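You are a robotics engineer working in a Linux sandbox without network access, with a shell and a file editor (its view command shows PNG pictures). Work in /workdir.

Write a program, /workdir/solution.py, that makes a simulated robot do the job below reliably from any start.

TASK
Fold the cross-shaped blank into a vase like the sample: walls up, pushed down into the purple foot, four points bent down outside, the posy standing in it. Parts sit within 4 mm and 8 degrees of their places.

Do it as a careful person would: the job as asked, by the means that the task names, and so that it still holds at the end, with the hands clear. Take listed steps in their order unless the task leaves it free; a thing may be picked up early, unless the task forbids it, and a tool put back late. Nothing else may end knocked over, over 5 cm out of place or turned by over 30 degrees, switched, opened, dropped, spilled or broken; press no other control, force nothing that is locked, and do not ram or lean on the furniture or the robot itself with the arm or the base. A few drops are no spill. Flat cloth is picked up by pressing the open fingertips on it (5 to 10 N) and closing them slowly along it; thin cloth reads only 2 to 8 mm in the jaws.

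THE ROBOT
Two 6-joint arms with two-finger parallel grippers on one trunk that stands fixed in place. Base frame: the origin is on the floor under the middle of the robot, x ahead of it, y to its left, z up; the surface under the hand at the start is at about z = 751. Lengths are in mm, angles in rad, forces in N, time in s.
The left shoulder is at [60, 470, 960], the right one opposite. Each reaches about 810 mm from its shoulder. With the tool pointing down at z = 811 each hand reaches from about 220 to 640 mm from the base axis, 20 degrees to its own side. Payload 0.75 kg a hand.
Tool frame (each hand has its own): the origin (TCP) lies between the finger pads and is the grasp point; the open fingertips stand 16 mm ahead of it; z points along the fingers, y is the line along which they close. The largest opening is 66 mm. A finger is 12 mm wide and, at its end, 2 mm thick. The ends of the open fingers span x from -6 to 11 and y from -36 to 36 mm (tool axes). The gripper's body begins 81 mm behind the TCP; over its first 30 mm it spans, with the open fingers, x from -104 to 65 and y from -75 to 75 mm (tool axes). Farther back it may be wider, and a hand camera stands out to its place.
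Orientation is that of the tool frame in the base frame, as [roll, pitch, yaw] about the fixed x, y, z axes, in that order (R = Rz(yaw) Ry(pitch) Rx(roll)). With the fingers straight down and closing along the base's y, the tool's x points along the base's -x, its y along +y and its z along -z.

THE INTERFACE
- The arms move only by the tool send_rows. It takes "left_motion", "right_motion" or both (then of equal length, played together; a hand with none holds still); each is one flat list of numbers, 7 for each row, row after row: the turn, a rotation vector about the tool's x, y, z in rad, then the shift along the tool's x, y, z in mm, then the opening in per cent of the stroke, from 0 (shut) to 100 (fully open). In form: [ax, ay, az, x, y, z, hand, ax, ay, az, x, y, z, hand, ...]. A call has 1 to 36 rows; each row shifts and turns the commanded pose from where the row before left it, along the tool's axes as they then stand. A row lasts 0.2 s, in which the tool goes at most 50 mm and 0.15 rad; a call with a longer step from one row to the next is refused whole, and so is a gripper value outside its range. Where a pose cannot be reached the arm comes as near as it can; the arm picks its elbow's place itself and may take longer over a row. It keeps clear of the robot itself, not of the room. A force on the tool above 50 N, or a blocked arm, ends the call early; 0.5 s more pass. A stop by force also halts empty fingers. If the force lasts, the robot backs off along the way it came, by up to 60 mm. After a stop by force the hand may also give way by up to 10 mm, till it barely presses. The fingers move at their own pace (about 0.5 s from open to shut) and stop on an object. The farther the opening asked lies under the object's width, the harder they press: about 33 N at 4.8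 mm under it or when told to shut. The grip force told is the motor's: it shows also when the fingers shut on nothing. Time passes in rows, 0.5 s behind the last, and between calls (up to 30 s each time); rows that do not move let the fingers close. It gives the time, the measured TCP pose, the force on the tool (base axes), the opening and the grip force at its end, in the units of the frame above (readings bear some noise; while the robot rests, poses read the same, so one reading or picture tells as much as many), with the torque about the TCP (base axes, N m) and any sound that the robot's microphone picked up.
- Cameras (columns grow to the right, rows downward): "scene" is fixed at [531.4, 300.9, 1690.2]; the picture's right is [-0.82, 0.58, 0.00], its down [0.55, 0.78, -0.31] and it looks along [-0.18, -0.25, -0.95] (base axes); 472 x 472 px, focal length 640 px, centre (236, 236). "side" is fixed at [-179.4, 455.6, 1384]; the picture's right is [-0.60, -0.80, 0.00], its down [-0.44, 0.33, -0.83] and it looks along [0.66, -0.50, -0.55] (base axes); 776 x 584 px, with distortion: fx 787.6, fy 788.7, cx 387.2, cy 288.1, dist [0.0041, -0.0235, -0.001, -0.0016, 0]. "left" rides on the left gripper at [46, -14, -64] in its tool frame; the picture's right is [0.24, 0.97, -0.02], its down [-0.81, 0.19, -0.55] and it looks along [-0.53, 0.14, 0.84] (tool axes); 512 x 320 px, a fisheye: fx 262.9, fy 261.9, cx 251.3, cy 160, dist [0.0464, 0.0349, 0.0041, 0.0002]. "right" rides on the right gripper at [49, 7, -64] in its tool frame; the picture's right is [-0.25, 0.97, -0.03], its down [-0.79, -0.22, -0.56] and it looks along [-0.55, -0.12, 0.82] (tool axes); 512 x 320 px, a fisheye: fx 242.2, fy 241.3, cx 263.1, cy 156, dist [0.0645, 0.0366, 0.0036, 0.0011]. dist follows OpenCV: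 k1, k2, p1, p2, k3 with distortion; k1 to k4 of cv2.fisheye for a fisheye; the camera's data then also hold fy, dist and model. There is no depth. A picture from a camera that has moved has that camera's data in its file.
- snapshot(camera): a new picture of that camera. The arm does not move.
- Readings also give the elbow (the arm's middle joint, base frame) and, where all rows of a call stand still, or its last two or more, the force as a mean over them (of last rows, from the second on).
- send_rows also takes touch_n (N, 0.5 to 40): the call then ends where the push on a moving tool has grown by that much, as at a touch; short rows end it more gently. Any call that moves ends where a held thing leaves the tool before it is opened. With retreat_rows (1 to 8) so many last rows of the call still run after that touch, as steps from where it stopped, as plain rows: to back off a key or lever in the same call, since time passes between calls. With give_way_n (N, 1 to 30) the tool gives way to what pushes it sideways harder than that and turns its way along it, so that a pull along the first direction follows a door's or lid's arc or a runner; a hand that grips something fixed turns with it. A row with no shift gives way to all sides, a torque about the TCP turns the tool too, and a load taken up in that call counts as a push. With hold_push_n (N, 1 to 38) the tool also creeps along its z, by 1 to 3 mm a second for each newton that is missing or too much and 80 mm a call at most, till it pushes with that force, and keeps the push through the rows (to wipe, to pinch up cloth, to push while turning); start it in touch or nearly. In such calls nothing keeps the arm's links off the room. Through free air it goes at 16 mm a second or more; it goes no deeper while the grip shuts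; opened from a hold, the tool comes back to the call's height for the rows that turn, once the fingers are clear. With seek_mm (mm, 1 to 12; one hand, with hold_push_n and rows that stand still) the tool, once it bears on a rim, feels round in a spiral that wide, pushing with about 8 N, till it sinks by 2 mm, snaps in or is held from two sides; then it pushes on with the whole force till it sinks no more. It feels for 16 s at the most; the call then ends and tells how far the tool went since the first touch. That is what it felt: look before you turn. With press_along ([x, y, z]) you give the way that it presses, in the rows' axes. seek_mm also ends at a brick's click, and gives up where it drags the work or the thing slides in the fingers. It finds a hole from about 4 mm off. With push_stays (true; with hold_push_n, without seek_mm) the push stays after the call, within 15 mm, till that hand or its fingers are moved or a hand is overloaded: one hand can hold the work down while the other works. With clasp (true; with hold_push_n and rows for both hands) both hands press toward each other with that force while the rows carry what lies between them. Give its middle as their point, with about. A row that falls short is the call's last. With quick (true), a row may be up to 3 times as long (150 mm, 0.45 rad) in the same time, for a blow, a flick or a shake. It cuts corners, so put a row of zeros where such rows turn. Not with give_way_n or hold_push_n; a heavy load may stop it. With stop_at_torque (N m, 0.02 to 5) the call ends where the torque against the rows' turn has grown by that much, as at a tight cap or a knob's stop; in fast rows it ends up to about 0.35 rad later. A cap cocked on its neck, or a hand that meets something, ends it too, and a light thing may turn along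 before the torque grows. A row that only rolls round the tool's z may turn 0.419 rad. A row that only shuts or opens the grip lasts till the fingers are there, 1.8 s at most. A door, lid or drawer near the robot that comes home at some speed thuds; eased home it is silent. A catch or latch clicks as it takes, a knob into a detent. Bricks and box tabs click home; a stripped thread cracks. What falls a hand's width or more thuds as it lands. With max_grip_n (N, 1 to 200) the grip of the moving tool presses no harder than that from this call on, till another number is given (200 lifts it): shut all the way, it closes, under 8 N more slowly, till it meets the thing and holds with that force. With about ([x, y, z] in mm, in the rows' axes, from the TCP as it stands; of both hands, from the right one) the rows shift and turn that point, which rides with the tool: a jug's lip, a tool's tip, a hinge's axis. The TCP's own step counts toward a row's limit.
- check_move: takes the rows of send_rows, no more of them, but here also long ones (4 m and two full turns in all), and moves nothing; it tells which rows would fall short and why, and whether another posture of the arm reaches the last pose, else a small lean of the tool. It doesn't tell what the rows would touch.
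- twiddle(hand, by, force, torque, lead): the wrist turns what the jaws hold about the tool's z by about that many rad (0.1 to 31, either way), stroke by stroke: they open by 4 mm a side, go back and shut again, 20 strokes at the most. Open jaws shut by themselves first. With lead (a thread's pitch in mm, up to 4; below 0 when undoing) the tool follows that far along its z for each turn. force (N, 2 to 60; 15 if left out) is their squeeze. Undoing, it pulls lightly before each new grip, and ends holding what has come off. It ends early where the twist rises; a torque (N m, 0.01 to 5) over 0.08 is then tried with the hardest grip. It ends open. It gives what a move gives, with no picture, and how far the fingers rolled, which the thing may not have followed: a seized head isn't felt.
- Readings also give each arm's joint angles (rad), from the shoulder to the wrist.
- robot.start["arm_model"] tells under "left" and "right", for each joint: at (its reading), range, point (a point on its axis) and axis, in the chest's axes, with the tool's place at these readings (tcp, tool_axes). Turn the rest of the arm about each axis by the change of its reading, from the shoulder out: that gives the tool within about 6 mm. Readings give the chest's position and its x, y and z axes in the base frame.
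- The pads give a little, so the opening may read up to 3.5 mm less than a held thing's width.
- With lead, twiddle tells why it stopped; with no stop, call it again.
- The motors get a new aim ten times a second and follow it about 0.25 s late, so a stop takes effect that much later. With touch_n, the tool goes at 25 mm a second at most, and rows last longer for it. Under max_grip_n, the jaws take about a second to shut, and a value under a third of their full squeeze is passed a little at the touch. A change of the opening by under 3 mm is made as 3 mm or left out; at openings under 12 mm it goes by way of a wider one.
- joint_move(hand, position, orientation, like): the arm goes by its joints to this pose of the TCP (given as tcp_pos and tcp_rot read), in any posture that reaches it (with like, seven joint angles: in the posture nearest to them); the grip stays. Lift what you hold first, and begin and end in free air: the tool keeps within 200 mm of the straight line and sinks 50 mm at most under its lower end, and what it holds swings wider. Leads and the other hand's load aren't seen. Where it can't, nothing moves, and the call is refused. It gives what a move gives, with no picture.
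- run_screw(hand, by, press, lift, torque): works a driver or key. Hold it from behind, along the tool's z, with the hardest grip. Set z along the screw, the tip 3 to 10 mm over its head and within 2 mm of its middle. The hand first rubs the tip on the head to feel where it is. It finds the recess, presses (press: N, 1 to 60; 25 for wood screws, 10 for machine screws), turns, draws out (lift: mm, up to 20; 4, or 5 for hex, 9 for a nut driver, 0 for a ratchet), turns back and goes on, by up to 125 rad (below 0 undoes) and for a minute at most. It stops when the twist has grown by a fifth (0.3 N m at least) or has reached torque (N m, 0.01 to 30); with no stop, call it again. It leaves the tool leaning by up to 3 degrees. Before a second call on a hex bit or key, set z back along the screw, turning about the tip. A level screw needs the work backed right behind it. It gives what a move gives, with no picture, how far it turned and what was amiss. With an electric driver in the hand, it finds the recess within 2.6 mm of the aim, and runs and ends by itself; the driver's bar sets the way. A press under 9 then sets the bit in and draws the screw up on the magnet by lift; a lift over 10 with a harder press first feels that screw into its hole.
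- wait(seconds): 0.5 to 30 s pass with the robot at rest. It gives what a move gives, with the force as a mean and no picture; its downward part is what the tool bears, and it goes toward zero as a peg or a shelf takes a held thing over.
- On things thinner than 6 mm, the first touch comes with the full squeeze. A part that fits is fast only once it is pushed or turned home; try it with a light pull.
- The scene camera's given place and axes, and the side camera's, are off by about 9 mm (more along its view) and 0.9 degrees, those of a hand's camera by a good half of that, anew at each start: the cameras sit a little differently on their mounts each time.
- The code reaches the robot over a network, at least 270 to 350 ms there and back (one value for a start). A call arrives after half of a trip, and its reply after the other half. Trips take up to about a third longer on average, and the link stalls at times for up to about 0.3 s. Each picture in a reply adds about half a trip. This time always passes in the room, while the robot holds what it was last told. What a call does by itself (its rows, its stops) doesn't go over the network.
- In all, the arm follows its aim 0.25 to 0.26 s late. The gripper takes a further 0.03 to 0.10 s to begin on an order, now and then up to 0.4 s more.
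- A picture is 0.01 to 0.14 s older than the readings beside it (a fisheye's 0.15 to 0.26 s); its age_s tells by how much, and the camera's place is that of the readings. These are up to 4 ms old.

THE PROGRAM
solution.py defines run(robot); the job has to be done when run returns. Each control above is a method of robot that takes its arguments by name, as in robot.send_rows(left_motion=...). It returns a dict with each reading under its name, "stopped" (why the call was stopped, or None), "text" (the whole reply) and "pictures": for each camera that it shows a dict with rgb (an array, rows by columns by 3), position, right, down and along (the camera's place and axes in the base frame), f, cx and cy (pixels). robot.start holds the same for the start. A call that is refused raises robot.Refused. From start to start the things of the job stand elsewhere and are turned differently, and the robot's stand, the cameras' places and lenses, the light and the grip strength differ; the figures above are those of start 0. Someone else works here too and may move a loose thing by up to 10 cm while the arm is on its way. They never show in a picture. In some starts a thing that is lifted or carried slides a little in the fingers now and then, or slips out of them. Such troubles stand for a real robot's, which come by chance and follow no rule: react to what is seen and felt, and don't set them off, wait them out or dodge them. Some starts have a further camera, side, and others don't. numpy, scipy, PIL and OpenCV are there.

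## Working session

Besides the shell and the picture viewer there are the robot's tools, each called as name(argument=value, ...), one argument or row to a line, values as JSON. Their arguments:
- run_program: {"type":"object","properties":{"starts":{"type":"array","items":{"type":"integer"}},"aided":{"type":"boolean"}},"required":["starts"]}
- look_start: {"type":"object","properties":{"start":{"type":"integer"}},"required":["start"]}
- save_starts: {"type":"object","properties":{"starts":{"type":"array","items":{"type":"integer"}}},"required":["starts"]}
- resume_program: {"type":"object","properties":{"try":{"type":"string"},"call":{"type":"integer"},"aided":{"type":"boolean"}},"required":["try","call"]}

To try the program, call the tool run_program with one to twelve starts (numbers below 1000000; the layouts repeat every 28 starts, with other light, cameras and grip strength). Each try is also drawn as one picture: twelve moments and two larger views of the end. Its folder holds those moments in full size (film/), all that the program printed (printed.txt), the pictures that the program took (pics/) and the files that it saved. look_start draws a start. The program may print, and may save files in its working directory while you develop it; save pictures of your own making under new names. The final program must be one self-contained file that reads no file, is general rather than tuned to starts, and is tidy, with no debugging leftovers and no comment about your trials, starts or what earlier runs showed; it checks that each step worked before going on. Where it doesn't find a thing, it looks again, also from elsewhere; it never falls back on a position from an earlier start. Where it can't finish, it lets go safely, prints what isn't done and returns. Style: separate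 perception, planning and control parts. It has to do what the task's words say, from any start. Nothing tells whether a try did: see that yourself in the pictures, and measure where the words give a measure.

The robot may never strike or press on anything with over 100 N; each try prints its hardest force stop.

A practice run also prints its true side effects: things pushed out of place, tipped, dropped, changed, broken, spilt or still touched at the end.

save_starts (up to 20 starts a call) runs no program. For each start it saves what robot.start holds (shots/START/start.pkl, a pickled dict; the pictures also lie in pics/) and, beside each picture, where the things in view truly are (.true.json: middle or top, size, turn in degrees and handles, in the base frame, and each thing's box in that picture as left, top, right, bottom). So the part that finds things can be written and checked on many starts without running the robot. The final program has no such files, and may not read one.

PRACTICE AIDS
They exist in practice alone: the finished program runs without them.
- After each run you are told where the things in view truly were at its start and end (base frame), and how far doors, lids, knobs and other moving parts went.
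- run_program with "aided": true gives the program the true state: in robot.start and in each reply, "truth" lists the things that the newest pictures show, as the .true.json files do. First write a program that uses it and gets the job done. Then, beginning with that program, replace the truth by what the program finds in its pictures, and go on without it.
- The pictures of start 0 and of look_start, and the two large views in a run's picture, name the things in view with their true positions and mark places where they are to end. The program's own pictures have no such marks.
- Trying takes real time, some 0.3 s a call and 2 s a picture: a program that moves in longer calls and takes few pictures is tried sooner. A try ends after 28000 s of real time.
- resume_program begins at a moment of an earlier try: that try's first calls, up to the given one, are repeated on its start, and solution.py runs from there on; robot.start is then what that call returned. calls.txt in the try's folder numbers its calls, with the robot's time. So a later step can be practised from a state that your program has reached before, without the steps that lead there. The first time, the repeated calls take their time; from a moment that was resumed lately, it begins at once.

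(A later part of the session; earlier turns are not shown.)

```bash
cd /workdir && cat src/60_skills.py
```

```text
# ======================================================================================
# Skills: looking, reaching and carrying
# ======================================================================================

class Worker:
    """Joins perception, planning and control."""

    def __init__(self, robot):
        self.rig = Rig(robot)
        self.scene, self.calibrated = None, False
        self.last_alarm = ORIGIN
        self.chance = np.random.default_rng(0)

    def hindrances(self):
        return obstacles(self.scene) if self.scene else [TRUNK, ALL_THINGS]

    def swing_to(self, arm, posture):
        if np.abs(posture - arm.joints()).max() > 0.03:
            arm.swing(*Space(arm.side, self.hindrances(), arm.opening).route(arm.joints(), posture))

    def park(self, but=None):
        for arm in self.rig.arms.values():
            if arm is not but:
                self.swing_to(arm, rest_posture(arm.side))

    def travel(self, arm, posture, opening):
        """Bring one arm to a posture in free air, with the other out of the way."""
        self.park(but=arm)
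        arm.opening = min(arm.opening, opening)
        self.swing_to(arm, posture)
        if abs(opening - arm.gap) > 3:
            arm.grip(opening)

    def view_from(self, arm, posture):
        self.travel(arm, posture, FULL_GAP)
        return arm.look()

    def tour(self, arm, target, distances, count):
        """Views of about a point from several very different postures, other ones each time."""
        target = target + self.chance.uniform(-15, 15, 3)
        for posture in most_varied(viewpoints(arm, self.hindrances(), target, distances), count):
            yield self.view_from(arm, posture)

    def half_of_board(self, arm):
        """The middle of the board's half on an arm's side."""
        return min(self.scene.board.world([[0, 100, 30], [0, -100, 30]]),
                   key=lambda point: length(point - SHOULDER[arm.side]))

    def first_views(self):
        """Views in which to seek the board: from the room, and then from high up by the hands."""
        yield from self.rig.overviews()
        for arm in self.rig.arms.values():
            yield from self.tour(arm, np.array([400, SHOULDER[arm.side][1] / 4, TABLE_HEIGHT]), (480,), 3)

    def survey(self):
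        """Find all things, and calibrate the cameras and arms on them."""
        self.scene = None
        self.park()
        self.scene = next((scene for scene in map(Scene.begun_from, self.first_views()) if scene), None)
        if not self.scene:
            raise Setback("the board with the blank was not found")
        scene, calibration = self.scene, Calibration(self.scene)
        calibration.add(self.rig.overviews())
        for arm in self.rig.arms.values():
            views = list(self.tour(arm, self.half_of_board(arm), (350, 420), 3))
            if not views or not seat_camera(arm.camera, views):
                raise Setback(f"the {arm.side} camera does not show its fingers")
            calibration.add(views)
        for thing in (scene.sample, scene.foot, scene.posy):
            if not scene.locate(thing, calibration.views):
                raise Setback(f"the {thing.NAME} was not found")
        calibration.refine([scene.foot, scene.posy])
        for arm in reversed(self.rig.arms.values()):
            calibration.add(self.tour(arm, self.half_of_board(arm), (200, 270), 4))
            if calibration.count(arm.camera) < 4:
                raise Setback(f"the {arm.side} arm could not be calibrated")
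        calibration.refine([])
        self.calibrated = True

    def note_changes(self, views, *but):
        """Follow up any loose thing that views no longer show in its place."""
        for thing in self.scene.loose:
            if thing not in but and not self.scene.unmoved(thing, views):
                self.scene.doubt(thing)
                self.scene.locate(thing, views)

    def close_views(self, thing, count):
        """Views of a thing by the arm that is at work, or else by the other."""
        views = []
        for arm in sorted(self.rig.arms.values(), key=lambda arm: length(arm.pose()[0] - thing.position)):
            while len(views) < count:
                posture = best_viewpoint(arm, self.scene, thing, views)
                if posture is None:
                    break
                views.append(self.view_from(arm, posture))
        return views

    def seek(self, thing):
        """Look for a thing all over the table."""
        self.park()
        views = self.rig.overviews()
        for arm in self.rig.arms.values():
            views += self.tour(arm, self.half_of_board(arm), (350, 420), 3)
        self.note_changes(views, thing)
        if not self.scene.locate(thing, views):
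            raise Setback(f"the {thing.NAME} was not found")

    def inspect(self, thing):
        """Measure a thing, and what forms one piece with it, from close by."""
        scene, things, expected = self.scene, self.scene.together(thing), thing.position
        views = self.close_views(things[-1], 2) + self.rig.overviews()
        scene.follow_board(views)
        lost = [part for part in things if not scene.locate(part, views)]
        self.note_changes(views, *things)
        if lost:
            self.seek(lost[0])
        if length(thing.position - expected) < (10 if lost else 50):
            for part in things:
                scene.doubtful.pop(part, None)

    def refresh(self):
        """Make sure of where all things are."""
        for _ in range(8):
            if not self.scene.doubtful:
                return
            self.inspect(next(iter(self.scene.doubtful)))
        raise Setback("the things could not be measured")

    def approach(self, plan, thing):
        """Go to the start of a motion on a thing, and make sure that the thing is still there."""
        if not plan:
            raise Setback(f"neither arm has a free way to the {thing.NAME}")
        arm, (pose, opening) = self.rig.arms[plan.side], plan.motion.steps()[0]
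        self.travel(arm, plan.posture, opening)
        arm.settle(pose, 2)
        views = [arm.look(), *self.rig.overviews()]
        self.note_changes(views, *self.scene.together(thing))
        if not self.scene.unmoved(thing, views) and pose_distance(thing.pose(), self.last_alarm, 30) > 3:
            self.last_alarm = thing.pose()
            self.note_changes(views)
        if self.scene.doubtful:
            raise Setback("something was moved")
        self.scene.doubt(thing)
        return arm, plan.motion

    def carry(self, plan, thing, into=None):
        """Bring a thing along its planned path, whose end may lie in another thing; failing that, put it back."""
        def let_go(at):
            self.scene.move(thing, at)
            arm.grip(grasp.opening, 200)
            arm.follow([(backed(arm.pose(), grasp.approach), grasp.opening)], 50)

        arm, carry = self.approach(plan, thing)
        grasp, way = carry.grasp, [(pose, 0) for pose, _ in carry.steps()[1:-2]]
        arm.move(way[0][0], 40)
        arm.grip(0, grasp.force, rows=7)
        if not grasp.gaps[0] <= arm.gap <= grasp.gaps[1]:
            raise Setback(f"the fingers missed the {thing.NAME}")
        try:
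            arm.follow(way[1:], 70)
            self.set_down(arm, thing, carry, into)
        except Slip:
            raise
        except Setback:
            reached = np.argmin([pose_distance(arm.pose(), pose) for pose, _ in way])
            arm.follow(way[reached::-1], 50)
            let_go(carry.path[0])
            raise
        let_go(carry.path[-1])

    def see_held(self, arm, thing, hold):
        """Measure a thing that should be in the hand with the tool at `hold`; tells whether it is there."""
        scene, views = self.scene, [arm.look(), *self.rig.overviews()]
        scene.move(thing, compose(arm.pose(), invert(hold)))
        held = scene.locate(thing, views, anywhere=False) or scene.unmoved(thing, views)
        self.note_changes(views, *scene.load(thing))
        return held

    def set_down(self, arm, thing, carry, into):
        """Lower a held thing onto its goal, allowing for how it now sits in the hand."""
        scene, (over, goal) = self.scene, carry.path[-2:]
        if not self.see_held(arm, thing, carry.grasp.pose):
            raise Setback(f"the {thing.NAME} is not seen in the hand")
        crowding = [other for other in scene.doubtful if other is not thing and apart(other.position, goal[0]) < 90]
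        if into in scene.doubtful or crowding:
            raise Setback("something was moved")
        down, height = compose(goal, compose(invert(thing.pose()), arm.pose())), over[0][2] - goal[0][2]
        for above in (height, 8) if height > 30 else (height,):
            arm.move(shifted(down, above * UP), 30)
        arm.follow([(down, 0)], 30)

    def withdraw(self):
        """Let go, draw the hands back from whatever they touch, and park the arms."""
        for arm in self.rig.arms.values():
            if self.calibrated and arm.pose()[0][2] < self.scene.board.position[2] + 270:
                arm.grip(max(arm.opening, min(arm.gap + 14, FULL_GAP)), 200)
                arm.back_off(80)
        if self.calibrated:
            self.note_changes(self.rig.overviews())
        self.park()
```

```bash
cd /workdir && cat src/70_job.py src/55_motions.py
```

```text
# ======================================================================================
# The job: each stage has a check on what was measured, and an action toward it
# ======================================================================================

def flat_walls(scene):
    return list(np.flatnonzero(scene.card.walls < WALL_CREASED))


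def upright_points(scene):
    return list(np.flatnonzero(scene.card.points < POINT_BENT))


def posy_may_stay(scene):
    """A posy that lies may wait until it is in the way or is wanted."""
    return not scene.posy.lies or upright_points(scene) and not in_sweep(scene, scene.posy)


def has_room(scene):
    if flat_walls(scene) and not (in_sweep(scene, scene.foot) or in_sweep(scene, scene.posy)):
        return True
    if not scene.deep_in_foot(scene.card):
        return layout_gains(scene)[2].max() <= 0
    if upright_points(scene):
        return all(plan_bend(scene, [wall]) for wall in upright_points(scene))
    return scene.in_foot(scene.posy) or scene.posy.lies or bool(plan_planting(scene))


def is_set(scene):
    card = scene.card
    square = card.lean < 15 * DEG and abs(card.yaw - scene.square_to_foot(card)) < 10 * DEG
    centred = scene.in_foot(card) and apart(card.position, scene.foot.position) < 7
    return scene.deep_in_foot(card) or square and centred


def is_seated(scene):
    card = scene.card
    slack = 5 if card.points.max() > POINT_BENT else 3
    return is_set(scene) and scene.height_in_foot(card) < Foot.SEAT + slack and card.lean < 5 * DEG


def is_planted(scene):
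    posy = scene.posy
    return (scene.in_foot(posy) and scene.height_in_foot(posy) < Foot.SEAT + 4
            and apart(posy.world(150 * UP), scene.foot.position) < 12)


def right_posy(worker):
    worker.carry(plan_righting(worker.scene), worker.scene.posy)


def make_room(worker):
    """Move the foot to where it stands firm and within reach, or the posy clear of the work."""
    worker.carry(*plan_room(worker.scene))


def raise_wall(worker):
    """Crease one wall so far that it stays up when it is let go."""
    scene, card = worker.scene, worker.scene.card
    plan = apart(card.position, scene.stand) < 35 and card.lean < 5 * DEG and plan_fold(scene, flat_walls(scene))
    if not plan:
        return worker.carry(plan_return_to_stand(scene, flat_walls(scene)), card)
    arm, fold = worker.approach(plan, card)
    arm.follow(fold.reach()[1:], 50, learn=True)
    arm.grip(0, 200)
    held = worker.see_held(arm, card, compose(card.frames()[fold.wall], fold.hold))
    scene.doubt(card, [fold.wall])
    if not held or fold.refit(arm.pose(), card) < 10:
        arm.follow(fold.crease()[:1], 30)
        card.put((scene.stand, rot_z(card.yaw)))
        arm.grip(fold.reach()[-1][1])
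        raise Setback("the wall is not well in the fingers")
    arm.follow(fold.crease(), 80)
    card.bend(fold.wall, 60 * DEG)
    worker.rig.call("wait", seconds=8)
    arm.follow(fold.ease(), 100, learn=True)
    card.put(fold.result)
    arm.grip(fold.leave()[0][1])
    arm.follow(fold.leave()[1:])


def set_in_foot(worker):
    """Set the creased blank into the foot; if it lies awkwardly, on the stand first."""
    scene = worker.scene
    if plan := plan_setting(scene):
        worker.carry(plan, scene.card, into=scene.foot)
    else:
        worker.carry(plan_return_to_stand(scene, range(4)), scene.card)


def push_down(worker):
    """Press the base into the foot, whose rim brings the walls upright."""
    scene, card = worker.scene, worker.scene.card
    arm, press = worker.approach(plan_press(scene), card)
    scene.doubt(card, range(8))
    arm.move(press.near, tolerance=1.5)
    arm.sink(press.bottom, 28)
    if arm.pose()[0][2] < press.bottom[0][2] + 12:
        card.put((scene.foot.position + Foot.SEAT * UP, rot_z(card.yaw)))
        card.bend(range(4), 88 * DEG)
    shake_off(arm, press)
    arm.follow([(press.above, 0)])


def shake_off(arm, press):
    """The points may cling to the hand: work the fingers close above the board until the vase stays behind."""
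    def view_at(pose):
        arm.follow([(pose, 0)], 40)
        return arm.look()

    for opening in (14, 18, 22, 26):
        arm.follow([(press.eased, 0)], 30)
        arm.grip(opening)
        arm.grip(0)
        if not card_rides_along(*map(view_at, press.rising)):
            return
    arm.follow([(press.eased, 0)], 30)
    raise Setback("the vase clings to the hand")


def bend_point(worker):
    """Bend one point down outside and hold it flat until its crease has set."""
    scene, card = worker.scene, worker.scene.card
    arm, bend = worker.approach(plan_bend(scene, upright_points(scene)), card)
    scene.doubt(card, [4 + bend.wall, 4 + (bend.wall + 2) % 4])
    arm.move(bend.enter[-1][0], tolerance=1.0)
    arm.follow(bend.spread, 5)
    if arm.gap < FULL_GAP - 6:
        arm.follow((bend.enter + bend.spread[:-1])[::-1], 15)
        raise Setback("the point did not yield")
    arm.follow(bend.wrap, 15)
    arm.grip(0, 200)
    if arm.gap < 0.7:
        raise Setback("the fingers missed the point")
    worker.rig.call("wait", seconds=18)
    card.bend(4 + bend.wall, 107 * DEG)
    arm.grip(bend.leave[0][1])
    arm.follow(bend.leave[1:], 25)


def plant_posy(worker):
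    scene = worker.scene
    worker.carry(plan_planting(scene), scene.posy, into=scene.foot)


Stage = namedtuple("Stage", "result done action tries")
PREPARATIONS = (Stage("posy upright", posy_may_stay, right_posy, 6), Stage("room to work", has_room, make_room, 9))
STAGES = (Stage("walls up", lambda scene: not flat_walls(scene), raise_wall, 14),
          Stage("blank set in the foot", is_set, set_in_foot, 6),
          Stage("blank pushed down", is_seated, push_down, 7),
          Stage("four points bent down", lambda scene: not upright_points(scene), bend_point, 10),
          Stage("posy standing in the vase", is_planted, plant_posy, 5))


def next_stage(scene, tried):
    """The first stage that is not done and still has tries; none that needs a blank in the foot without it."""
    for stage in PREPARATIONS + STAGES:
        if not stage.done(scene):
            if tried.count(stage) < stage.tries:
                return stage
            if stage in STAGES and not is_set(scene):
                break
    return None


def work(worker):
    """Measure, act toward the next stage, and recover from setbacks, until nothing is left to try."""
    tried, setbacks_in_a_row = [], 0
    while setbacks_in_a_row < 5:
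        try:
            if not worker.calibrated:
                worker.survey()
            worker.refresh()
            while stage := next_stage(worker.scene, tried):
                tried.append(stage)
                setbacks_in_a_row = 0
                stage.action(worker)
                worker.refresh()
            return
        except Setback as setback:
            print(f"Setback: {setback}.")
            setbacks_in_a_row += 1
            with contextlib.suppress(Setback):
                worker.withdraw()


def run(robot):
    worker = Worker(robot)
    work(worker)
    with contextlib.suppress(Setback):
        worker.park()
    missing = [stage.result for stage in STAGES if not (worker.calibrated and stage.done(worker.scene))]
    print("Not done: " + "; ".join(missing) + "." if missing else "The vase is finished.")
# ======================================================================================
# Planning: the motions of the job
#
# A motion holds lists of (tool pose, opening) steps, and a cost that ranks it among its like.
# ======================================================================================

WALL_RAISED, WALL_CREASED, POINT_BENT = 25 * DEG, 45 * DEG, 95 * DEG

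Grasp = namedtuple("Grasp", "pose opening approach force gaps cost")
Grasp.__doc__ = "A tool pose in a thing's axes; how to come to it; the gaps that show it is held."


def fingertips_at(point, axes):
    return point - axes @ FINGERTIP, axes


def wall_hold(roll, skew, up=46.5, aside=0.0):
    """The tool's pose in the axes of a wall that it pinches."""
    return fingertips_at(np.array([up, aside, 0]), rot_z(skew) @ tool_axes([-1, 0, 0], roll * UP))


def wall_grasps(card, owner):
    """Grasps of the blank's walls (the raised ones, if any), in the axes of the thing that they carry."""
    base, flat = compose(invert(owner.pose()), card.pose()), card.walls.max() < WALL_RAISED
    walls = [compose(base, frame) for frame, raised, bent in zip(card.frames(), card.walls, card.points)
             if flat or raised > WALL_RAISED and bent < 40 * DEG]
    return [Grasp(compose(wall, wall_hold(roll, skew, 46.5 + 12 * abs(skew))),
                  30 if flat else 44, 75, 200, (-1, 2), 2 * abs(skew))
            for wall in walls for roll in (1, -1) for skew in np.array([0, 20, -20, 45, -45]) * DEG]


def rim_grasps():
    """Grasps of the empty foot's walls; leaning fingers reach farther along, clear of the corner behind."""
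    grasps = []
    for wall, roll, lean in itertools.product(range(4), (1, -1), np.array([0, 20, -20, 40, -40]) * DEG):
        hold = fingertips_at([31.5, 16 * lean, 23], rot_y(-7 * DEG) @ rot_x(lean) @ tool_axes(-UP, [roll, 0, 0]))
        grasps.append(Grasp(compose((np.zeros(3), rot_z(wall * QUARTER)), hold), 26, 45, 15, (1, 13), abs(lean)))
    return grasps


def leaf_grasps(leans, across=0.0):
    """Grasps of the posy's leaf above the flowers: by its faces, or (a quarter turn across) by its edges."""
    return [Grasp(backed(fingertips_at(149 * UP, rot_z(across) @ rot_y(lean) @ tool_axes(-UP, [0, roll, 0])), -8),
                  24 + 8 * across, 55, 15 + 10 * abs(lean), (0.8, 17), abs(lean) + 0.3 * across)
            for roll in (1, -1) for lean in np.array(leans) * DEG]


def stem_grasps(posy):
    """Grasps from above of a posy that lies: by its three stems, which spares the soft stump."""
    _, axes = posy.pose()
    along, grasps = bearing(axes[:, 2]), []
    flat_side = np.arctan2(axes[2, 1], axes[:, 1] @ heading(along + QUARTER))
    for half, lean, tilt in grid((0, 180), range(-30, 61, 15), range(-45, 46, 15)) * DEG:
        tool = turn(tilt * heading(along)) @ hand_axes(along + half, lean, along)
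        hold = compose(invert(posy.pose()), backed(fingertips_at(posy.world((52 + 22 * max(lean, 0)) * UP), tool), -7))
        cost = abs(lean) + 0.5 * abs(tilt) + 2 * abs(wrap(tilt - flat_side, 60 * DEG))
        grasps.append(Grasp(hold, 34, 50, 20, (0.8, 28), cost))
    return grasps


class Carry:
    """Take a thing by a grasp, move it through a list of poses and let go of it."""

    def __init__(self, grasp, path, cost=0.0):
        self.grasp, self.path, self.cost = grasp, path, grasp.cost + cost

    def steps(self):
        poses = [compose(pose, self.grasp.pose) for pose in self.path]
        poses = [backed(poses[0], self.grasp.approach), *poses, backed(poses[-1], self.grasp.approach)]
        return [(pose, self.grasp.opening) for pose in poses]


def carry_path(scene, thing, goal):
    """Poses of a thing from where it is, straight up, across as low as is free, and down to a goal."""
    start, hindrances = thing.pose(), obstacles(scene, *scene.load(thing)) + [Obstacle(clutter(scene))]
    hull = unplace(start, np.concatenate([part.world(part.hull()) for part in scene.load(thing)]))
    wanted = np.clip(clearances(hindrances, np.concatenate([place(start, hull), place(goal, hull)])), 8, 28)
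    for height in max(start[0][2], goal[0][2]) + np.arange(12, 240, 8):
        ends = [(shifted(pose, (height - pose[0][2]) * UP), 0) for pose in (start, goal)]
        across = [pose for pose, _ in in_between(ends, 20)]
        points = np.concatenate([place(pose, hull) for pose in across])
        if (clearances(hindrances, points) >= wanted).all():
            break
    return [start, *across, goal]


def plan_carry(scene, thing, grasps, goals):
    """The best way to bring a thing to one of some (pose, cost) goals."""
    paths = [(carry_path(scene, thing, pose), cost) for pose, cost in goals]
    motions = [Carry(grasp, *path) for grasp in grasps for path in paths]
    return best_plan(motions, obstacles(scene, *scene.load(thing)))


def upright_goals(position, yaw, twists):
    return [((position, rot_z(yaw + twist)), 0.4 * abs(twist)) for twist in np.array(twists) * DEG]


def plan_foot_move(scene, position):
    """The best way to move the foot; a corner toward the nearer shoulder eases the work on it."""
    corner_first = bearing(nearer_shoulder(position) - position) + 45 * DEG
    twist = np.clip(wrap(corner_first - scene.foot.yaw, QUARTER), -15 * DEG, 15 * DEG)
    grasps = wall_grasps(scene.card, scene.foot) if scene.in_foot(scene.card) else rim_grasps()
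    return plan_carry(scene, scene.foot, grasps, upright_goals(position, scene.foot.yaw + twist, [0]))


def plan_standing(scene, position):
    """The best way to take the posy by its leaf and stand it at a position."""
    posy, steep = scene.posy, (-75, -60, -45, 45, 60, 75)
    grasps = leaf_grasps(steep) + leaf_grasps(steep, QUARTER) if posy.lies else leaf_grasps(range(-60, 61, 15))
    return plan_carry(scene, posy, grasps, upright_goals(position, posy.yaw, range(-120, 121, 30)))


def plan_planting(scene):
    """The best way to stand the posy in the vase; if it can be, square to the walls as in the sample."""
    posy, foot = scene.posy, scene.foot
    seat = np.array([*(scene.card.position + foot.position)[:2] / 2, foot.position[2] + Foot.SEAT - 1])
    goals = upright_goals(seat, scene.square_to_foot(posy), [0, 90, -90])
    return plan_carry(scene, posy, leaf_grasps(range(-45, 46, 15)), goals) or plan_standing(scene, seat)


def free_beds(scene):
    """Free poses for the lying posy with its stump on the board, the nearest first."""
    posy, beds = scene.posy, []
    others = [Obstacle(part) for thing in (scene.foot, scene.card, scene.sample) for part in bulk(thing)]
    others += [Obstacle(clutter(scene)), Obstacle(lambda points: apart(points, scene.stand) - 35)]
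    for spot in scene.board.world(grid([-60, -20, 20, 60], range(-250, 251, 50), [Posy.RADIUS + 1])):
        for twist in np.arange(-160, 161, 20) * DEG:
            bed = spot, rot_z(twist) @ posy.pose()[1]
            points = place(bed, posy.hull())
            if clearances(others, points).min() > 20 and unplace(scene.board.pose(), points)[:, 0].min() > -110:
                beds.append(bed)
    return sorted(beds, key=lambda bed: pose_distance(bed, posy.pose(), 100))


def plan_righting(scene):
    """The best way to stand the lying posy up; if it lies awkwardly, to lay it down better first."""
    posy, start, beds = scene.posy, scene.posy.pose(), free_beds(scene)
    options = [(plan.cost, plan) for bed in beds[:12:4] if (plan := plan_standing(scene, scene.floor(bed[0])))]
    for bed in [] if options else beds[:60]:
        if laying := plan_carry(scene, posy, stem_grasps(posy), [(bed, 0)]):
            posy.put(bed)
            if standing := plan_standing(scene, scene.floor(bed[0])):
                options.append((laying.cost + standing.cost, laying))
            posy.put(start)
    return min(options, key=lambda option: option[0], default=(0, None))[1]


class Fold:
    """Pinch a wall, crease it beyond upright on the stand, and turn the blank.

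    It is turned by `midway` when the wall is at its `top` angle, and by `twist` in the end.
    """

    def __init__(self, scene, wall, roll, skew, top, midway, twist):
        self.start, self.angle, self.stand = scene.card.pose(), scene.card.walls[wall], scene.stand
        self.wall, self.roll, self.skew, self.top = wall, roll, skew, top
        self.hold = wall_hold(roll, skew)
        self.yaws = scene.card.yaw + np.array([0, midway, twist])
        self.result = self.stand, rot_z(self.yaws[2])
        self.cost = 1.5 * abs(skew) + 0.1 * abs(twist) + 0.8 * abs(midway)

    def reach(self):
        """Steps to where the shutting fingers take the wall; a flat one is reached under."""
        def under(radius, height, pitch):
            """The lower fingertip at a radius and a height from the blank's middle."""
            slope = rot_z(out + self.skew) @ rot_y(-pitch * DEG)
            tip = self.start[0] + radius * heading(out) + height * UP + FULL_GAP / 2 * slope[:, 2]
            return fingertips_at(tip, slope @ wall_hold(self.roll, 0)[1]), FULL_GAP

        out = self.yaws[0] + self.wall * QUARTER
        if self.angle < 18 * DEG:
            return [under(150, 20, 30), under(145, -15, 30), under(115, -21, 28), under(82, -22, 27), under(78, -6, 15)]
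        pinch = compose(compose(self.start, Card.wall_frame(self.wall, max(self.angle, 24 * DEG))), self.hold)
        return [(backed(pinch, 80), 40), (pinch, 40)]

    def refit(self, tool, card):
        """Take the hold on the wall as it is measured; gives how much of the wall is in the fingers."""
        seen = compose(invert(compose(card.pose(), card.frames()[self.wall])), tool)
        up, aside, _ = place(seen, FINGERTIP)
        self.hold = wall_hold(self.roll, bearing(-seen[1][:, 2]), up, aside)
        return Card.WALL - up

    def holding(self, angle, inset, rise, yaw):
        """The step that holds the wall at an angle, with its hinge inside the stand's edge and above it."""
        base = self.stand + rise * UP - inset * heading(yaw + self.wall * QUARTER), rot_z(yaw)
        return compose(compose(base, Card.wall_frame(self.wall, angle * DEG)), self.hold), 0

    def crease(self):
        first = max(self.angle / DEG, 20)
        return [self.holding(first + share * (self.top - first), 10 * ramp(share, 0, 0.3),
                             2 + 12 * ramp(share, 0.7, 0), np.interp(share, (0.3, 1), self.yaws[:2]))
                for share in np.linspace(0, 1, 8)]

    def ease(self):
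        return [self.holding(self.top + (72 - self.top) * ramp(share, 0, 0.7), 10 * ramp(share, 1, 0.5),
                             2 + 5 * ramp(share, 0, 0.5), np.interp(share, (0.2, 1), self.yaws[1:]))
                for share in np.linspace(0.1, 1, 10)]

    def leave(self):
        pose, _ = self.ease()[-1]
        return [(pose, 56), (backed(pose, 80), 56)]

    def steps(self):
        return self.reach() + self.crease() + self.ease() + self.leave()


def handy_bearing(scene):
    """The way that a flat wall should face to be taken: about toward the board's free end."""
    along = scene.board.yaw + QUARTER
    free_end = along + np.pi * (heading(along) @ (scene.stand - scene.board.position) < 0)
    shoulder = nearer_shoulder(scene.stand + 200 * heading(free_end))
    in_reach = bearing(shoulder - scene.stand) - np.sign(shoulder[1]) * 48 * DEG
    return free_end + 0.5 * wrap(in_reach - free_end)


def plan_fold(scene, walls):
    """The best way to crease one of some walls that leaves another one handy."""
    facing = wrap(scene.card.yaw + np.arange(4) * QUARTER - handy_bearing(scene))
    motions = []
    for wall, twist in itertools.product(walls, np.arange(-135, 136, 15) * DEG):
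        amiss = min((abs(wrap(facing[other] + twist)) for other in walls if other != wall), default=0)
        top = 108 if scene.card.walls[wall] < 30 * DEG else 118
        if abs(facing[wall]) < 100 * DEG and amiss < 50 * DEG:
            for roll, skew, midway in itertools.product((1, -1), (0, 15, -15, 30, -30), (0, 40, -40)):
                motions.append(Fold(scene, wall, roll, skew * DEG, top, midway * DEG, twist))
                motions[-1].cost += 8 * amiss ** 2
    return best_plan(motions, obstacles(scene, scene.card))


def plan_return_to_stand(scene, walls):
    """The best way to put the blank on its stand anew with one of some walls handy; a flat one comes aslant."""
    card, goals = scene.card, []
    slant = 12 * DEG * (card.walls.max() < WALL_RAISED)
    for wall, twist in itertools.product(walls, np.array([0, 15, -15, 30, -30]) * DEG):
        goal = (scene.stand + (1 + Card.HALF * slant) * UP,
                rot_z(handy_bearing(scene) + twist) @ rot_y(-slant) @ rot_z(-wall * QUARTER))
        if pose_distance(goal, card.pose(), 40) > 8:
            goals.append((goal, abs(twist) + pose_distance(goal, card.pose(), 100) / 400))
    return plan_carry(scene, card, wall_grasps(card, card), goals)


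def plan_setting(scene):
    """The best way to set the creased blank into the mouth of the foot."""
    goals = upright_goals(scene.foot.position + 31 * UP, scene.square_to_foot(scene.card), [0, 90, -90])
    return plan_carry(scene, scene.card, wall_grasps(scene.card, scene.card), goals)


class Press:
    """Push the blank's base down to its seat in the foot with shut fingers."""

    def __init__(self, scene, spin):
        def at(height):
            return fingertips_at(scene.foot.position + height * UP, hand_axes(spin))

        base = scene.height_in_foot(scene.card)
        self.above, self.near, self.bottom = at(base + 120), at(base + 6), at(Foot.SEAT + 3)
        self.eased, self.rising = at(Foot.SEAT + 13), [at(Foot.SEAT + 38), at(Foot.SEAT + 65)]
        self.cost = 0.0

    def steps(self):
        return [(self.above, 0), (self.bottom, 0)]


def plan_press(scene):
    motions = [Press(scene, scene.foot.yaw + k * QUARTER) for k in range(4)]
    return best_plan(motions, obstacles(scene, scene.card, scene.foot))


class Bend:
    """Spread a point outward while the other finger braces the far wall, then pinch it to its wall."""

    def __init__(self, card, wall, roll, slant, lean):
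        crease = place(compose(card.pose(), card.frames()[4 + wall]), np.zeros(3))
        out = card.yaw + wall * QUARTER

        def at(beyond, above, gap, tilt=0):
            """The outer fingertip so far beyond and above the crease."""
            axes = hand_axes(out + roll * QUARTER, tilt * DEG, out) @ rot_y(lean)
            tip = crease + beyond * heading(out) + above * UP + 23 * lean * heading(out + roll * QUARTER)
            return fingertips_at(tip - roll * gap / 2 * axes[:, 1], axes), gap

        # While the far point stands, it braces too, and the hand can work higher up for a longer lever.
        lever = slant / 2 + 2 * (card.points[(wall + 2) % 4] < 45 * DEG)
        self.enter = [at(-22, 50, 14), at(-22, lever, 14, slant)]
        self.spread = [at(-9, lever, 40, slant), at(-4, lever + 1, 50, slant), at(13, slant / 2 + 3, 66, slant)]
        self.wrap = [at(14, -3, 66, 4), at(14, -4, 22), at(13, -12, 19), at(9, -20, 14), at(5, -20, 14)]
        self.leave = [at(13, -20, 30), at(24, -20, 50), at(39, -18, 66), at(39, 50, 66)]
        self.wall, self.cost = wall, 0.3 * (16 - slant) + 4 * abs(lean)

    def steps(self):
        return self.enter + self.spread + self.wrap + self.leave


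def plan_bend(scene, walls):
    motions = [Bend(scene.card, *way) for way in itertools.product(walls, (1, -1), (16, 10), (0, 15 * DEG, -15 * DEG))]
    return best_plan(motions, obstacles(scene, scene.card, scene.foot))


def in_sweep(scene, thing):
    """Whether a thing is in the way of the flat blank as it is turned on its stand."""
    return scene.card.walls.min() < WALL_CREASED and apart(thing.world(thing.hull()), scene.stand).min() < 138


def layout_gains(scene):
    """Places for the foot and the posy (their present ones first), and the room to work that each pair gains."""
    def short(spots, other, wanted):
        return np.maximum(wanted - apart(spots, other), 0)

    def beyond_reach(a, a_most, b, b_most):
        """How far two places are from being both within the reach of one arm."""
        return np.min([np.maximum(apart(a, point) - a_most, 0) + np.maximum(apart(b, point) - b_most, 0)
                       for point in SHOULDER.values()], axis=0)

    def choices(thing):
        spots = scene.board.world(grid(np.arange(-64, 65, 8), np.arange(-252, 253, 8), [0]))
        spots = np.vstack([thing.position, spots])
        way = length(spots - thing.position)
        relay = np.minimum(beyond_reach(spots, 660, spots[0], 670), 12)
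        return spots, (0.05 * way + 12 * (way > 0) + relay) / (5 if seated else 1)

    card, foot, posy = scene.card, scene.foot, scene.posy
    seated = scene.deep_in_foot(card)
    on_stand = 131 if card.walls.min() < WALL_CREASED else 40 if scene.in_foot(card) else 70
    feet, foot_cost = choices(foot)
    foot_cost += (2 * np.maximum(36 - scene.board.margin(feet), 0) + 2 * short(feet, scene.stand, on_stand + 54)
                  + 0.7 * short(feet, scene.sample.position, 175) + 2 * short(feet, scene.sample.position, 155))
    foot_cost[1:] += 1e6 * (scene.in_foot(card) and not seated)
    posies, posy_cost = choices(posy)
    posy_cost += 2 * short(posies, scene.stand, on_stand + 62) + short(posies, scene.sample.position, 125)
    posy_cost[1:] += 1e6 * posy.lies
    feet = feet[:, None]
    in_the_way = np.minimum(short(feet, posy.position, 110), short(posies, foot.position, 110))
    cost = (foot_cost[:, None] + posy_cost + 2 * beyond_reach(feet, 530, posies, 650) + in_the_way
            + 0.7 * short(feet, posies, 165))
    # With the blank seated, room is only sought where the present layout has failed.
    cost += 40 * seated * ((apart(feet, foot.position) < 30) & (apart(posies, posy.position) < 30))
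    return feet[:, 0], posies, cost[0, 0] - cost


def plan_relay(scene, thing, planner, places, goal):
    """The first of two moves that pass a thing from one arm to the other on its way to a goal, or None."""
    start = thing.pose()
    others = [scene.stand] + [other.position for other in (scene.foot, scene.posy, scene.sample) if other is not thing]
    stops = [spot for spot in places[1:] if apart(others, spot).min() > 125 and apart(spot, thing.position) > 30]
    for stop in sorted(stops, key=lambda spot: apart(list(SHOULDER.values()), spot).max())[:15:5]:
        if first := planner(scene, stop):
            scene.move(thing, first.motion.path[-1])
            second = planner(scene, goal)
            scene.move(thing, start)
            if second:
                return first
    return None


def plan_room(scene):
    """The first move toward the best layout for which all moves can be made: its plan and its thing."""
    feet, posies, gains = layout_gains(scene)
    before = [thing.pose() for thing in scene.loose]
    while gains.max() > 0:
        i, j = np.unravel_index(gains.argmax(), gains.shape)
        moves = [(scene.foot, plan_foot_move, feet, i, gains), (scene.posy, plan_standing, posies, j, gains.T)]
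        if apart(feet[i], posies[0]) < apart(posies[j], feet[0]):
            moves.reverse()
        plans = []
        for thing, planner, places, chosen, own_gains in moves:
            if chosen:
                goal = places[chosen]
                plans.append((planner(scene, goal) or plan_relay(scene, thing, planner, places, goal), thing))
                scene.move(thing, (goal, thing.pose()[1]))
                if not plans[-1][0]:
                    own_gains[1:][apart(places[1:], goal) < 45] = 0
        for thing, pose in zip(scene.loose, before):
            thing.put(pose)
        if all(plan for plan, _ in plans):
            return plans[0]
    raise Setback("no room could be made")
```

```bash
cd /workdir && cat src/40_control.py src/50_plan.py
```

```text
# ======================================================================================
# Control
# ======================================================================================

class Arm:
    """One arm. It takes true tool poses and makes up for reading errors and joint friction."""

    FRICTION = np.array([0.33, 0.58, 0.55, 0.15, 0.13, 0.3]) * DEG
    MAX_ROWS = 36

    def __init__(self, rig, side):
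        self.rig, self.side = rig, side
        start = rig.robot.start
        self.command = read_pose(start, side)
        picture = start["pictures"].get(side) or rig.picture(side)
        self.camera = HandCamera(side, compose(invert(self.command), told_pose(picture)))
        self.opening = min(self.gap, FULL_GAP)
        # How far each joint's command must lead its reading to move it down (0) or up (1).
        self.lead = np.array([-self.FRICTION, self.FRICTION])
        self.give = np.zeros(6)

    @property
    def gap(self):
        return self.rig.reading[self.side + "_finger_gap"]

    def readings(self):
        coarse = np.delete(self.rig.reading[self.side + "_joint angles"], 2) * JOINT_SIGNS[self.side]
        if abs(coarse[4]) < 0.1:
            return coarse
        return joint_angles(self.side, read_pose(self.rig.reading, self.side), coarse)

    def joints(self):
        return self.readings() + self.camera.joint_error.value

    def pose(self):
        return tool_pose(self.side, self.joints())

    def posture(self, pose, near=None):
        """The joint angles that bring the tool to a pose, or as near as it reaches."""
        return joint_angles(self.side, within_reach(self.side, pose), self.joints() if near is None else near)

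    def strain(self):
        """Each joint's command less its reading."""
        readings = self.readings()
        return joint_angles(self.side, self.command, readings) - readings

    def send(self, commands, openings, **options):
        """Play motor poses as rows."""
        rows = []
        for command, opening in zip(commands, openings):
            shift, rot = compose(invert(self.command), command)
            pieces = int(max(length(shift) / 48, length(turn_vector(rot)) / 0.145)) + 1
            for left in range(pieces, 0, -1):
                step = blend(self.command, command, 1 / left)
                shift, rot = compose(invert(self.command), step)
                rows.append([*turn_vector(rot), *shift, np.clip(100 * opening / FULL_GAP, 0, 100)])
                self.command = step
            self.command, self.opening = command, opening
        for first in range(0, len(rows), self.MAX_ROWS):
            motion = [float(x) for row in rows[first:first + self.MAX_ROWS] for x in row]
            reply = self.rig.call("send_rows", **{self.side + "_motion": motion}, **options)
            if reply["stopped"] or "out of reach" in reply["text"]:
                self.command = read_pose(reply, self.side)
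                why = reply["stopped"] or "out of reach"
                raise (Slip if "left the tool" in why else Setback)(f"the {self.side} arm stopped ({why})")

    def drive(self, postures, openings=None, learn=False, push=0.0):
        """Go through true postures, one to a row, with each command leading by the friction."""
        before = self.readings()
        wanted = np.array(postures) - self.camera.joint_error.value
        lead, turning_point = np.clip(self.strain() - self.give, *self.lead), before.copy()
        self.give = joint_give(self.side, postures[-1], -push * UP)
        way, run = np.zeros(6, int), np.zeros(6)
        commands = []
        for q in wanted:
            step = np.where(np.abs(q - turning_point) > 0.04 * DEG, q - turning_point, 0)
            moving = step != 0
            run = np.where(step * run < 0, step, run + step)
            way[moving], turning_point[moving] = step[moving] > 0, q[moving]
            lead[moving] = self.lead[way, np.arange(6)][moving]
            if not commands:
                commands.append(tool_pose(self.side, before + lead + self.give))
            commands.append(tool_pose(self.side, turning_point + lead + self.give))
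        openings = [self.opening] * len(wanted) if openings is None else list(openings)
        self.send(commands, [self.opening] + openings)
        if learn:
            short = np.clip(turning_point - self.readings(), -0.5 * DEG, 0.5 * DEG) * (run != 0)
            self.lead += 0.4 * short
            self.lead[way, np.arange(6)] += 0.45 * short
            band = np.clip((self.lead[1] - self.lead[0]) / 2, 0.4 * self.FRICTION, 1.8 * self.FRICTION)
            self.lead = self.lead.mean(0) + np.array([-band, band])

    def follow(self, steps, speed=60.0, learn=False):
        """Move straight through (pose, opening) steps, at `speed` mm a second, easing into the last."""
        poses, openings = zip(*in_between([(self.pose(), self.opening), *steps], 0.2 * speed))
        postures = [self.joints()]
        for pose in poses[1:]:
            postures.append(self.posture(pose, postures[-1]))
            if joint_room(postures[-1]) < -0.16 or pose_distance(tool_pose(self.side, postures[-1]), pose) > 10:
                raise Setback(f"the way of the {self.side} arm leads out of its reach")
        self.drive(eased(postures), eased(openings), learn)

    def settle(self, pose, tolerance=0.8):
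        """Correct the tool in free air until it is at the pose; as the joints stick and slip, ask ever less."""
        pose, lead = within_reach(self.side, pose), self.lead.copy()
        for slack in tolerance + 0.2 * np.arange(8):
            if pose_distance(self.pose(), pose, 60) < slack:
                return
            self.drive([self.posture(blend(self.pose(), pose, 0.6))], learn=True)
        if pose_distance(self.pose(), pose, 60) > 8:
            self.lead = lead
            raise Setback(f"the {self.side} hand is held up")

    def move(self, pose, speed=60.0, tolerance=0.8):
        self.follow([(pose, self.opening)], speed, learn=True)
        self.settle(pose, tolerance)

    def sink(self, pose, limit):
        """Go down toward a pose in short steps, pushing harder (up to `limit` N) where it is held up."""
        push = 0.0
        for _ in range(60):
            height = self.pose()[0][2]
            if height < pose[0][2] + 0.5 or push > limit:
                break
            lower = shifted(pose, max(height - 2 - pose[0][2], 0) * UP)
            self.drive([self.posture(lower)], push=push)
            gone = height - self.pose()[0][2]
            push = push + 2.5 if gone < 1 else max(push - 1.5 * (gone > 3.5), 0)

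    def back_off(self, distance):
        """Draw the tool back along its fingers, as well as the reach allows."""
        start, path = self.pose(), [self.joints()]
        for way in np.arange(10, distance + 1, 10):
            path.append(self.posture(backed(start, way), path[-1]))
        self.drive(eased(path))

    def swing(self, *postures):
        """Move by the joints through free air."""
        path = [self.joints()]
        for goal in postures:
            for q in [*wrist_crossing(path[-1], goal), goal]:
                shift = length(tool_pose(self.side, q)[0] - tool_pose(self.side, path[-1])[0])
                rows = int(max(shift / 35, np.abs(q - path[-1]).max() / 0.13)) + 1
                path += list(np.linspace(path[-1], q, rows + 1)[1:])
        self.drive(eased(path))

    def grip(self, opening, force=None, rows=3):
        options = {} if force is None else {"max_grip_n": force}
        self.send([self.command] * rows, [opening] * rows, **options)

    def look(self):
        view = View(self.camera, self.rig.picture(self.side), self.readings(), self.gap)
        FINGERS.mask(view)
        return view


def wrist_crossing(a, b):
    """Waypoints that keep the rolling joints still while the wrist passes through straight."""
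    if a[4] * b[4] >= 0:
        return []
    straight, band = a[4] / (a[4] - b[4]), 0.2 / abs(a[4] - b[4])
    ends = [a + np.clip(straight + side * band, 0, 1) * (b - a) for side in (-1, 1)]
    for q in ends:
        q[3::2] = (a + straight * (b - a))[3::2]
    return ends


def eased(path):
    """A path without its first point, and with its last step spread over three rows."""
    last = path[-1] - path[-2]
    return list(path[1:-1]) + [path[-1] - share * last for share in (0.4, 0.1, 0.0)]


class Rig:
    """The robot with its arms and cameras."""

    def __init__(self, robot):
        self.robot, self.reading = robot, robot.start
        self.arms = {side: Arm(self, side) for side in SIDES}
        self.cameras = [FixedCamera(name) for name in ("scene", "side")
                        if name == "scene" or name in robot.start["pictures"]]

    def call(self, control, **arguments):
        try:
            self.reading = getattr(self.robot, control)(**arguments)
        except self.robot.Refused as refusal:
            raise Setback(f"{control} was refused: {refusal}") from refusal
        return self.reading

    def picture(self, name):
        return self.robot.snapshot(camera=name)["pictures"][name]

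    def overviews(self):
        """New views from the cameras in the room, with the arms marked in them."""
        views = [View(camera, self.picture(camera.name)) for camera in self.cameras]
        for view, arm in itertools.product(views, self.arms.values()):
            view.hide(place(arm.pose(), hand_points(arm.gap)), 13)
            view.hide(link_points(arm.side, arm.joints()), 27)
        return views


# ======================================================================================
# Planning: free space
# ======================================================================================

Obstacle = namedtuple("Obstacle", "distance margin", defaults=[25])


def block(pose, low, high):
    """Distance function of a box that spans from `low` to `high` in a pose's axes."""
    middle, half = np.add(low, high) / 2, np.subtract(high, low) / 2

    def distance(points):
        beyond = np.abs(unplace(pose, points) - middle) - half
        return length(np.maximum(beyond, 0)) + np.minimum(beyond.max(-1), 0)
    return distance


def column(pose, radius, low, high):
    """Distance function of a cylinder round a pose's z axis."""
    def distance(points):
        local = unplace(pose, points)
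        beyond = np.stack([length(local[..., :2]) - radius,
                           np.abs(local[..., 2] - (low + high) / 2) - (high - low) / 2], -1)
        return length(np.maximum(beyond, 0)) + np.minimum(beyond.max(-1), 0)
    return distance


TRUNK = Obstacle(block(ORIGIN, [-500, -900, 0], [160, 900, 870]))
ALL_THINGS = Obstacle(block(ORIGIN, [0, -900, 0], [900, 900, TABLE_HEIGHT + 225]))


def bulk(thing):
    """Distance functions of a thing's parts."""
    pose = thing.pose()
    if isinstance(thing, Card):
        return [block(compose(pose, frame), [*panel.min(0)[:2], -1], [*panel.max(0)[:2], 1])
                for frame, panel in zip(thing.frames(), thing.corners)]
    if isinstance(thing, Posy):
        return [column(pose, Posy.RADIUS, 0, 95), column(pose, 8, 0, Posy.HEIGHT),
                *(column((thing.world(flower), pose[1]), 19, -17, 15) for flower in Posy.FLOWERS)]
    if isinstance(thing, Sample):
        return [column(pose, 60, 0, 155), column(pose, 10, 0, Sample.HEIGHT)]
    return [column(pose, 43, 0, Foot.HEIGHT)]


def clutter(scene):
    """Distance function of the space beyond the board, where other things stand."""
    return block(scene.board.pose(), [Board.HALF[0] + 70, -900, -100], [900, 900, 110])


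def obstacles(scene, *but):
    """Distance functions of all that a hand must keep clear of."""
    def nearest(parts):
        return lambda points: np.min([part(points) for part in parts], axis=0)

    board, others = scene.board.pose(), clutter(scene)
    found = [TRUNK, Obstacle(block(board, [-900, -900, -100], [900, 900, -Board.THICKNESS]), 6),
             Obstacle(block(board, [*-Board.HALF, -100], [*Board.HALF, 0]), 6),
             Obstacle(column((scene.stand, board[1]), 1.3 * Board.STAND_HALF, -100, -2), 6),
             # The cluttered space is to be shunned, but is not forbidden.
             Obstacle(lambda points: np.maximum(20 + others(points) / 5, 8))]
    for thing in (*scene.loose, scene.sample):
        if not thing.position.any():
            found.append(Obstacle(block(board, [-150, -340, 0], [150, 340, Sample.HEIGHT])))
        elif thing not in but:
            found.append(Obstacle(nearest(bulk(thing))))
    return found


def clearances(hindrances, points):
    return np.array([obstacle.distance(points).min() for obstacle in hindrances])


def hand_axes(spin, lean=0.0, toward=0.0):
    """Fingers down with the camera's side at bearing `spin`, leaning to point `toward` a bearing."""
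    return turn(lean * heading(toward - QUARTER)) @ tool_axes(-UP, heading(spin - QUARTER))


def rest_posture(side):
    return joint_angles(side, (SHOULDER[side] + [230, 0, 110], hand_axes(np.pi)))


class Space:
    """The free space of one arm among obstacles."""

    def __init__(self, side, hindrances, gap=FULL_GAP):
        self.side, self.hindrances, self.gap = side, hindrances, gap

    def clearances(self, postures, gaps=None):
        """The least distance from each obstacle over some postures."""
        points = [link_points(self.side, q) for q in postures]
        points += [place(tool_pose(self.side, q), hand_points(gap))
                   for q, gap in zip(postures, gaps or itertools.repeat(self.gap))]
        return clearances(self.hindrances, np.concatenate(points))

    def postures(self, poses, first):
        """Joint angles along poses, or None where one is out of reach or the wrist would flip."""
        path = [first]
        for pose in poses:
            path.append(joint_angles(self.side, pose, path[-1]))
            if joint_room(path[-1]) < 0 or path[-1][4] * np.sign(first[4]) < 0.2:
                return None
        return path[1:]

    def raised(self, q):
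        """Postures ever higher above a posture, drawn back toward the shoulder where need be."""
        position, rot = tool_pose(self.side, q)
        path = []
        for rise in (50, 110, 180, 260):
            for back in (0, 25, 50, 90, 140):
                higher = joint_angles(self.side, (position + rise * UP - back * heading(q[0]), rot), q)
                higher[3:] = np.clip(higher, JOINT_MIN, JOINT_MAX)[3:]
                if joint_room(higher) >= 0:
                    path.append(higher)
                    break
        return path

    def route(self, start, goal):
        """The lowest way between two postures that keeps clear of the obstacles."""
        def leg(a, b):
            key = a.tobytes(), b.tobytes()
            if key not in known:
                known[key] = self.clearances(np.linspace(a, b, int(np.abs(b - a).max() / 0.05) + 2)).min()
            return known[key]

        known = {}
        ups, downs = self.raised(start), self.raised(goal)
        at_start, at_goal = (min(0.8 * self.clearances([q]).min() - 2, 25) for q in (start, goal))
        ways = []
        for i, j in sorted(itertools.product(range(len(ups) + 1), range(len(downs) + 1)), key=sum):
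            way = [start] + ups[:i] + downs[:j][::-1] + [goal]
            spare = min(leg(a, b) - min(at_start if n < max(i, 1) else 25, at_goal if n > i - (j == 0) else 25)
                        for n, (a, b) in enumerate(zip(way, way[1:])))
            if spare >= 0:
                return way[1:]
            ways.append((spare, way[1:]))
        spare, way = max(ways, key=lambda entry: entry[0])
        if spare < -12:
            raise Setback(f"the {self.side} arm finds no free way")
        return way


Plan = namedtuple("Plan", "side posture motion cost")


def best_plan(motions, hindrances):
    """Of some motions, the one that an arm does with the most room to spare, or None."""
    best, least = None, np.inf
    margins = np.array([obstacle.margin for obstacle in hindrances])
    for motion, side in itertools.product(sorted(motions, key=lambda motion: motion.cost), SIDES):
        space, steps = Space(side, hindrances), motion.steps()
        for first in both_postures(side, steps[0][0]):
            if motion.cost >= least or not space.postures([pose for pose, _ in steps], first):
                continue
            poses, gaps = zip(*in_between(steps, 35))
            path = space.postures(poses, first)
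            if not path:
                continue
            cost = (motion.cost + ramp(min(map(joint_room, path)), 0.3, 0) ** 2
                    + ramp(min(abs(q[4]) for q in path), 0.55, 0.2) ** 2)
            if cost < least:
                spare = space.clearances(path, gaps)
                cost += 3 * (ramp(spare, margins, 0) ** 2).sum()
                if cost < least and spare.min() > 2:
                    best, least = Plan(side, path[0], motion, cost), cost
    return best


def viewpoints(arm, hindrances, target, distances):
    """Free postures from which the hand's camera sees a point just above the fingertips."""
    eye, rot = arm.camera.mount()
    sight, space, found = rot @ unit([0, -0.12, 1]), Space(arm.side, hindrances), []
    leans = [(0, 0)] + [(lean * DEG, toward * DEG) for lean in (25, 50) for toward in range(0, 360, 45)]
    for distance, spin, lean in itertools.product(distances, np.arange(0, 360, 30) * DEG, leans):
        axes = hand_axes(spin, *lean)
        q = joint_angles(arm.side, (target - axes @ (eye + distance * sight), axes))
        if joint_room(q) > 0 and q[4] > 0.4 and (axes @ sight)[2] < -0.5 and space.clearances([q]).min() > 25:
            found.append(q)
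    return found


def best_viewpoint(arm, scene, thing, earlier):
    """A posture near the present one that shows a thing freely, and from another side than earlier views."""
    target = thing.world(thing.MIDDLE)
    screens = [part for other in (scene.posy, scene.sample) for part in bulk(other)
               if length((other.position - target)[:2]) > 40]

    def eye(q):
        return compose(tool_pose(arm.side, q), arm.camera.mount())[0]

    def sameness(q):
        return max((unit(eye(q) - target) @ unit(view.pose()[0] - target) for view in earlier), default=0)

    def cost(q):
        line = np.linspace(target, eye(q), 10)
        return (np.abs(q - arm.joints()).max() + 4 * abs(unit(eye(q) - target)[2] - 0.75)
                + 3 * max((ramp(screen(line).min(), 45, 0) for screen in screens), default=0)
                + 4 * ramp(sameness(q), 0.55, 1))

    for distance in thing.VIEW_DISTANCE * np.array([1, 1.35]):
        if fresh := [q for q in viewpoints(arm, obstacles(scene), target, (distance,)) if sameness(q) < 0.95]:
            return min(fresh, key=cost)
    return None


def most_varied(postures, count):
    """A few postures far from each other, in the order of a short tour from a middling one."""
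    if not postures:
        return []
    weights = np.array([2, 2, 2, 1, 1.3, 0.6])
    postures = np.array(postures)
    chosen = [postures[length((postures - np.median(postures, axis=0)) * weights).argmin()]]
    while len(chosen) < min(count, len(postures)):
        chosen.append(postures[np.min([length((postures - q) * weights) for q in chosen], 0).argmax()])
    tour = [chosen.pop(0)]
    while chosen:
        tour.append(chosen.pop(int(np.argmin([np.abs(q - tour[-1]).max() for q in chosen]))))
    return tour
```

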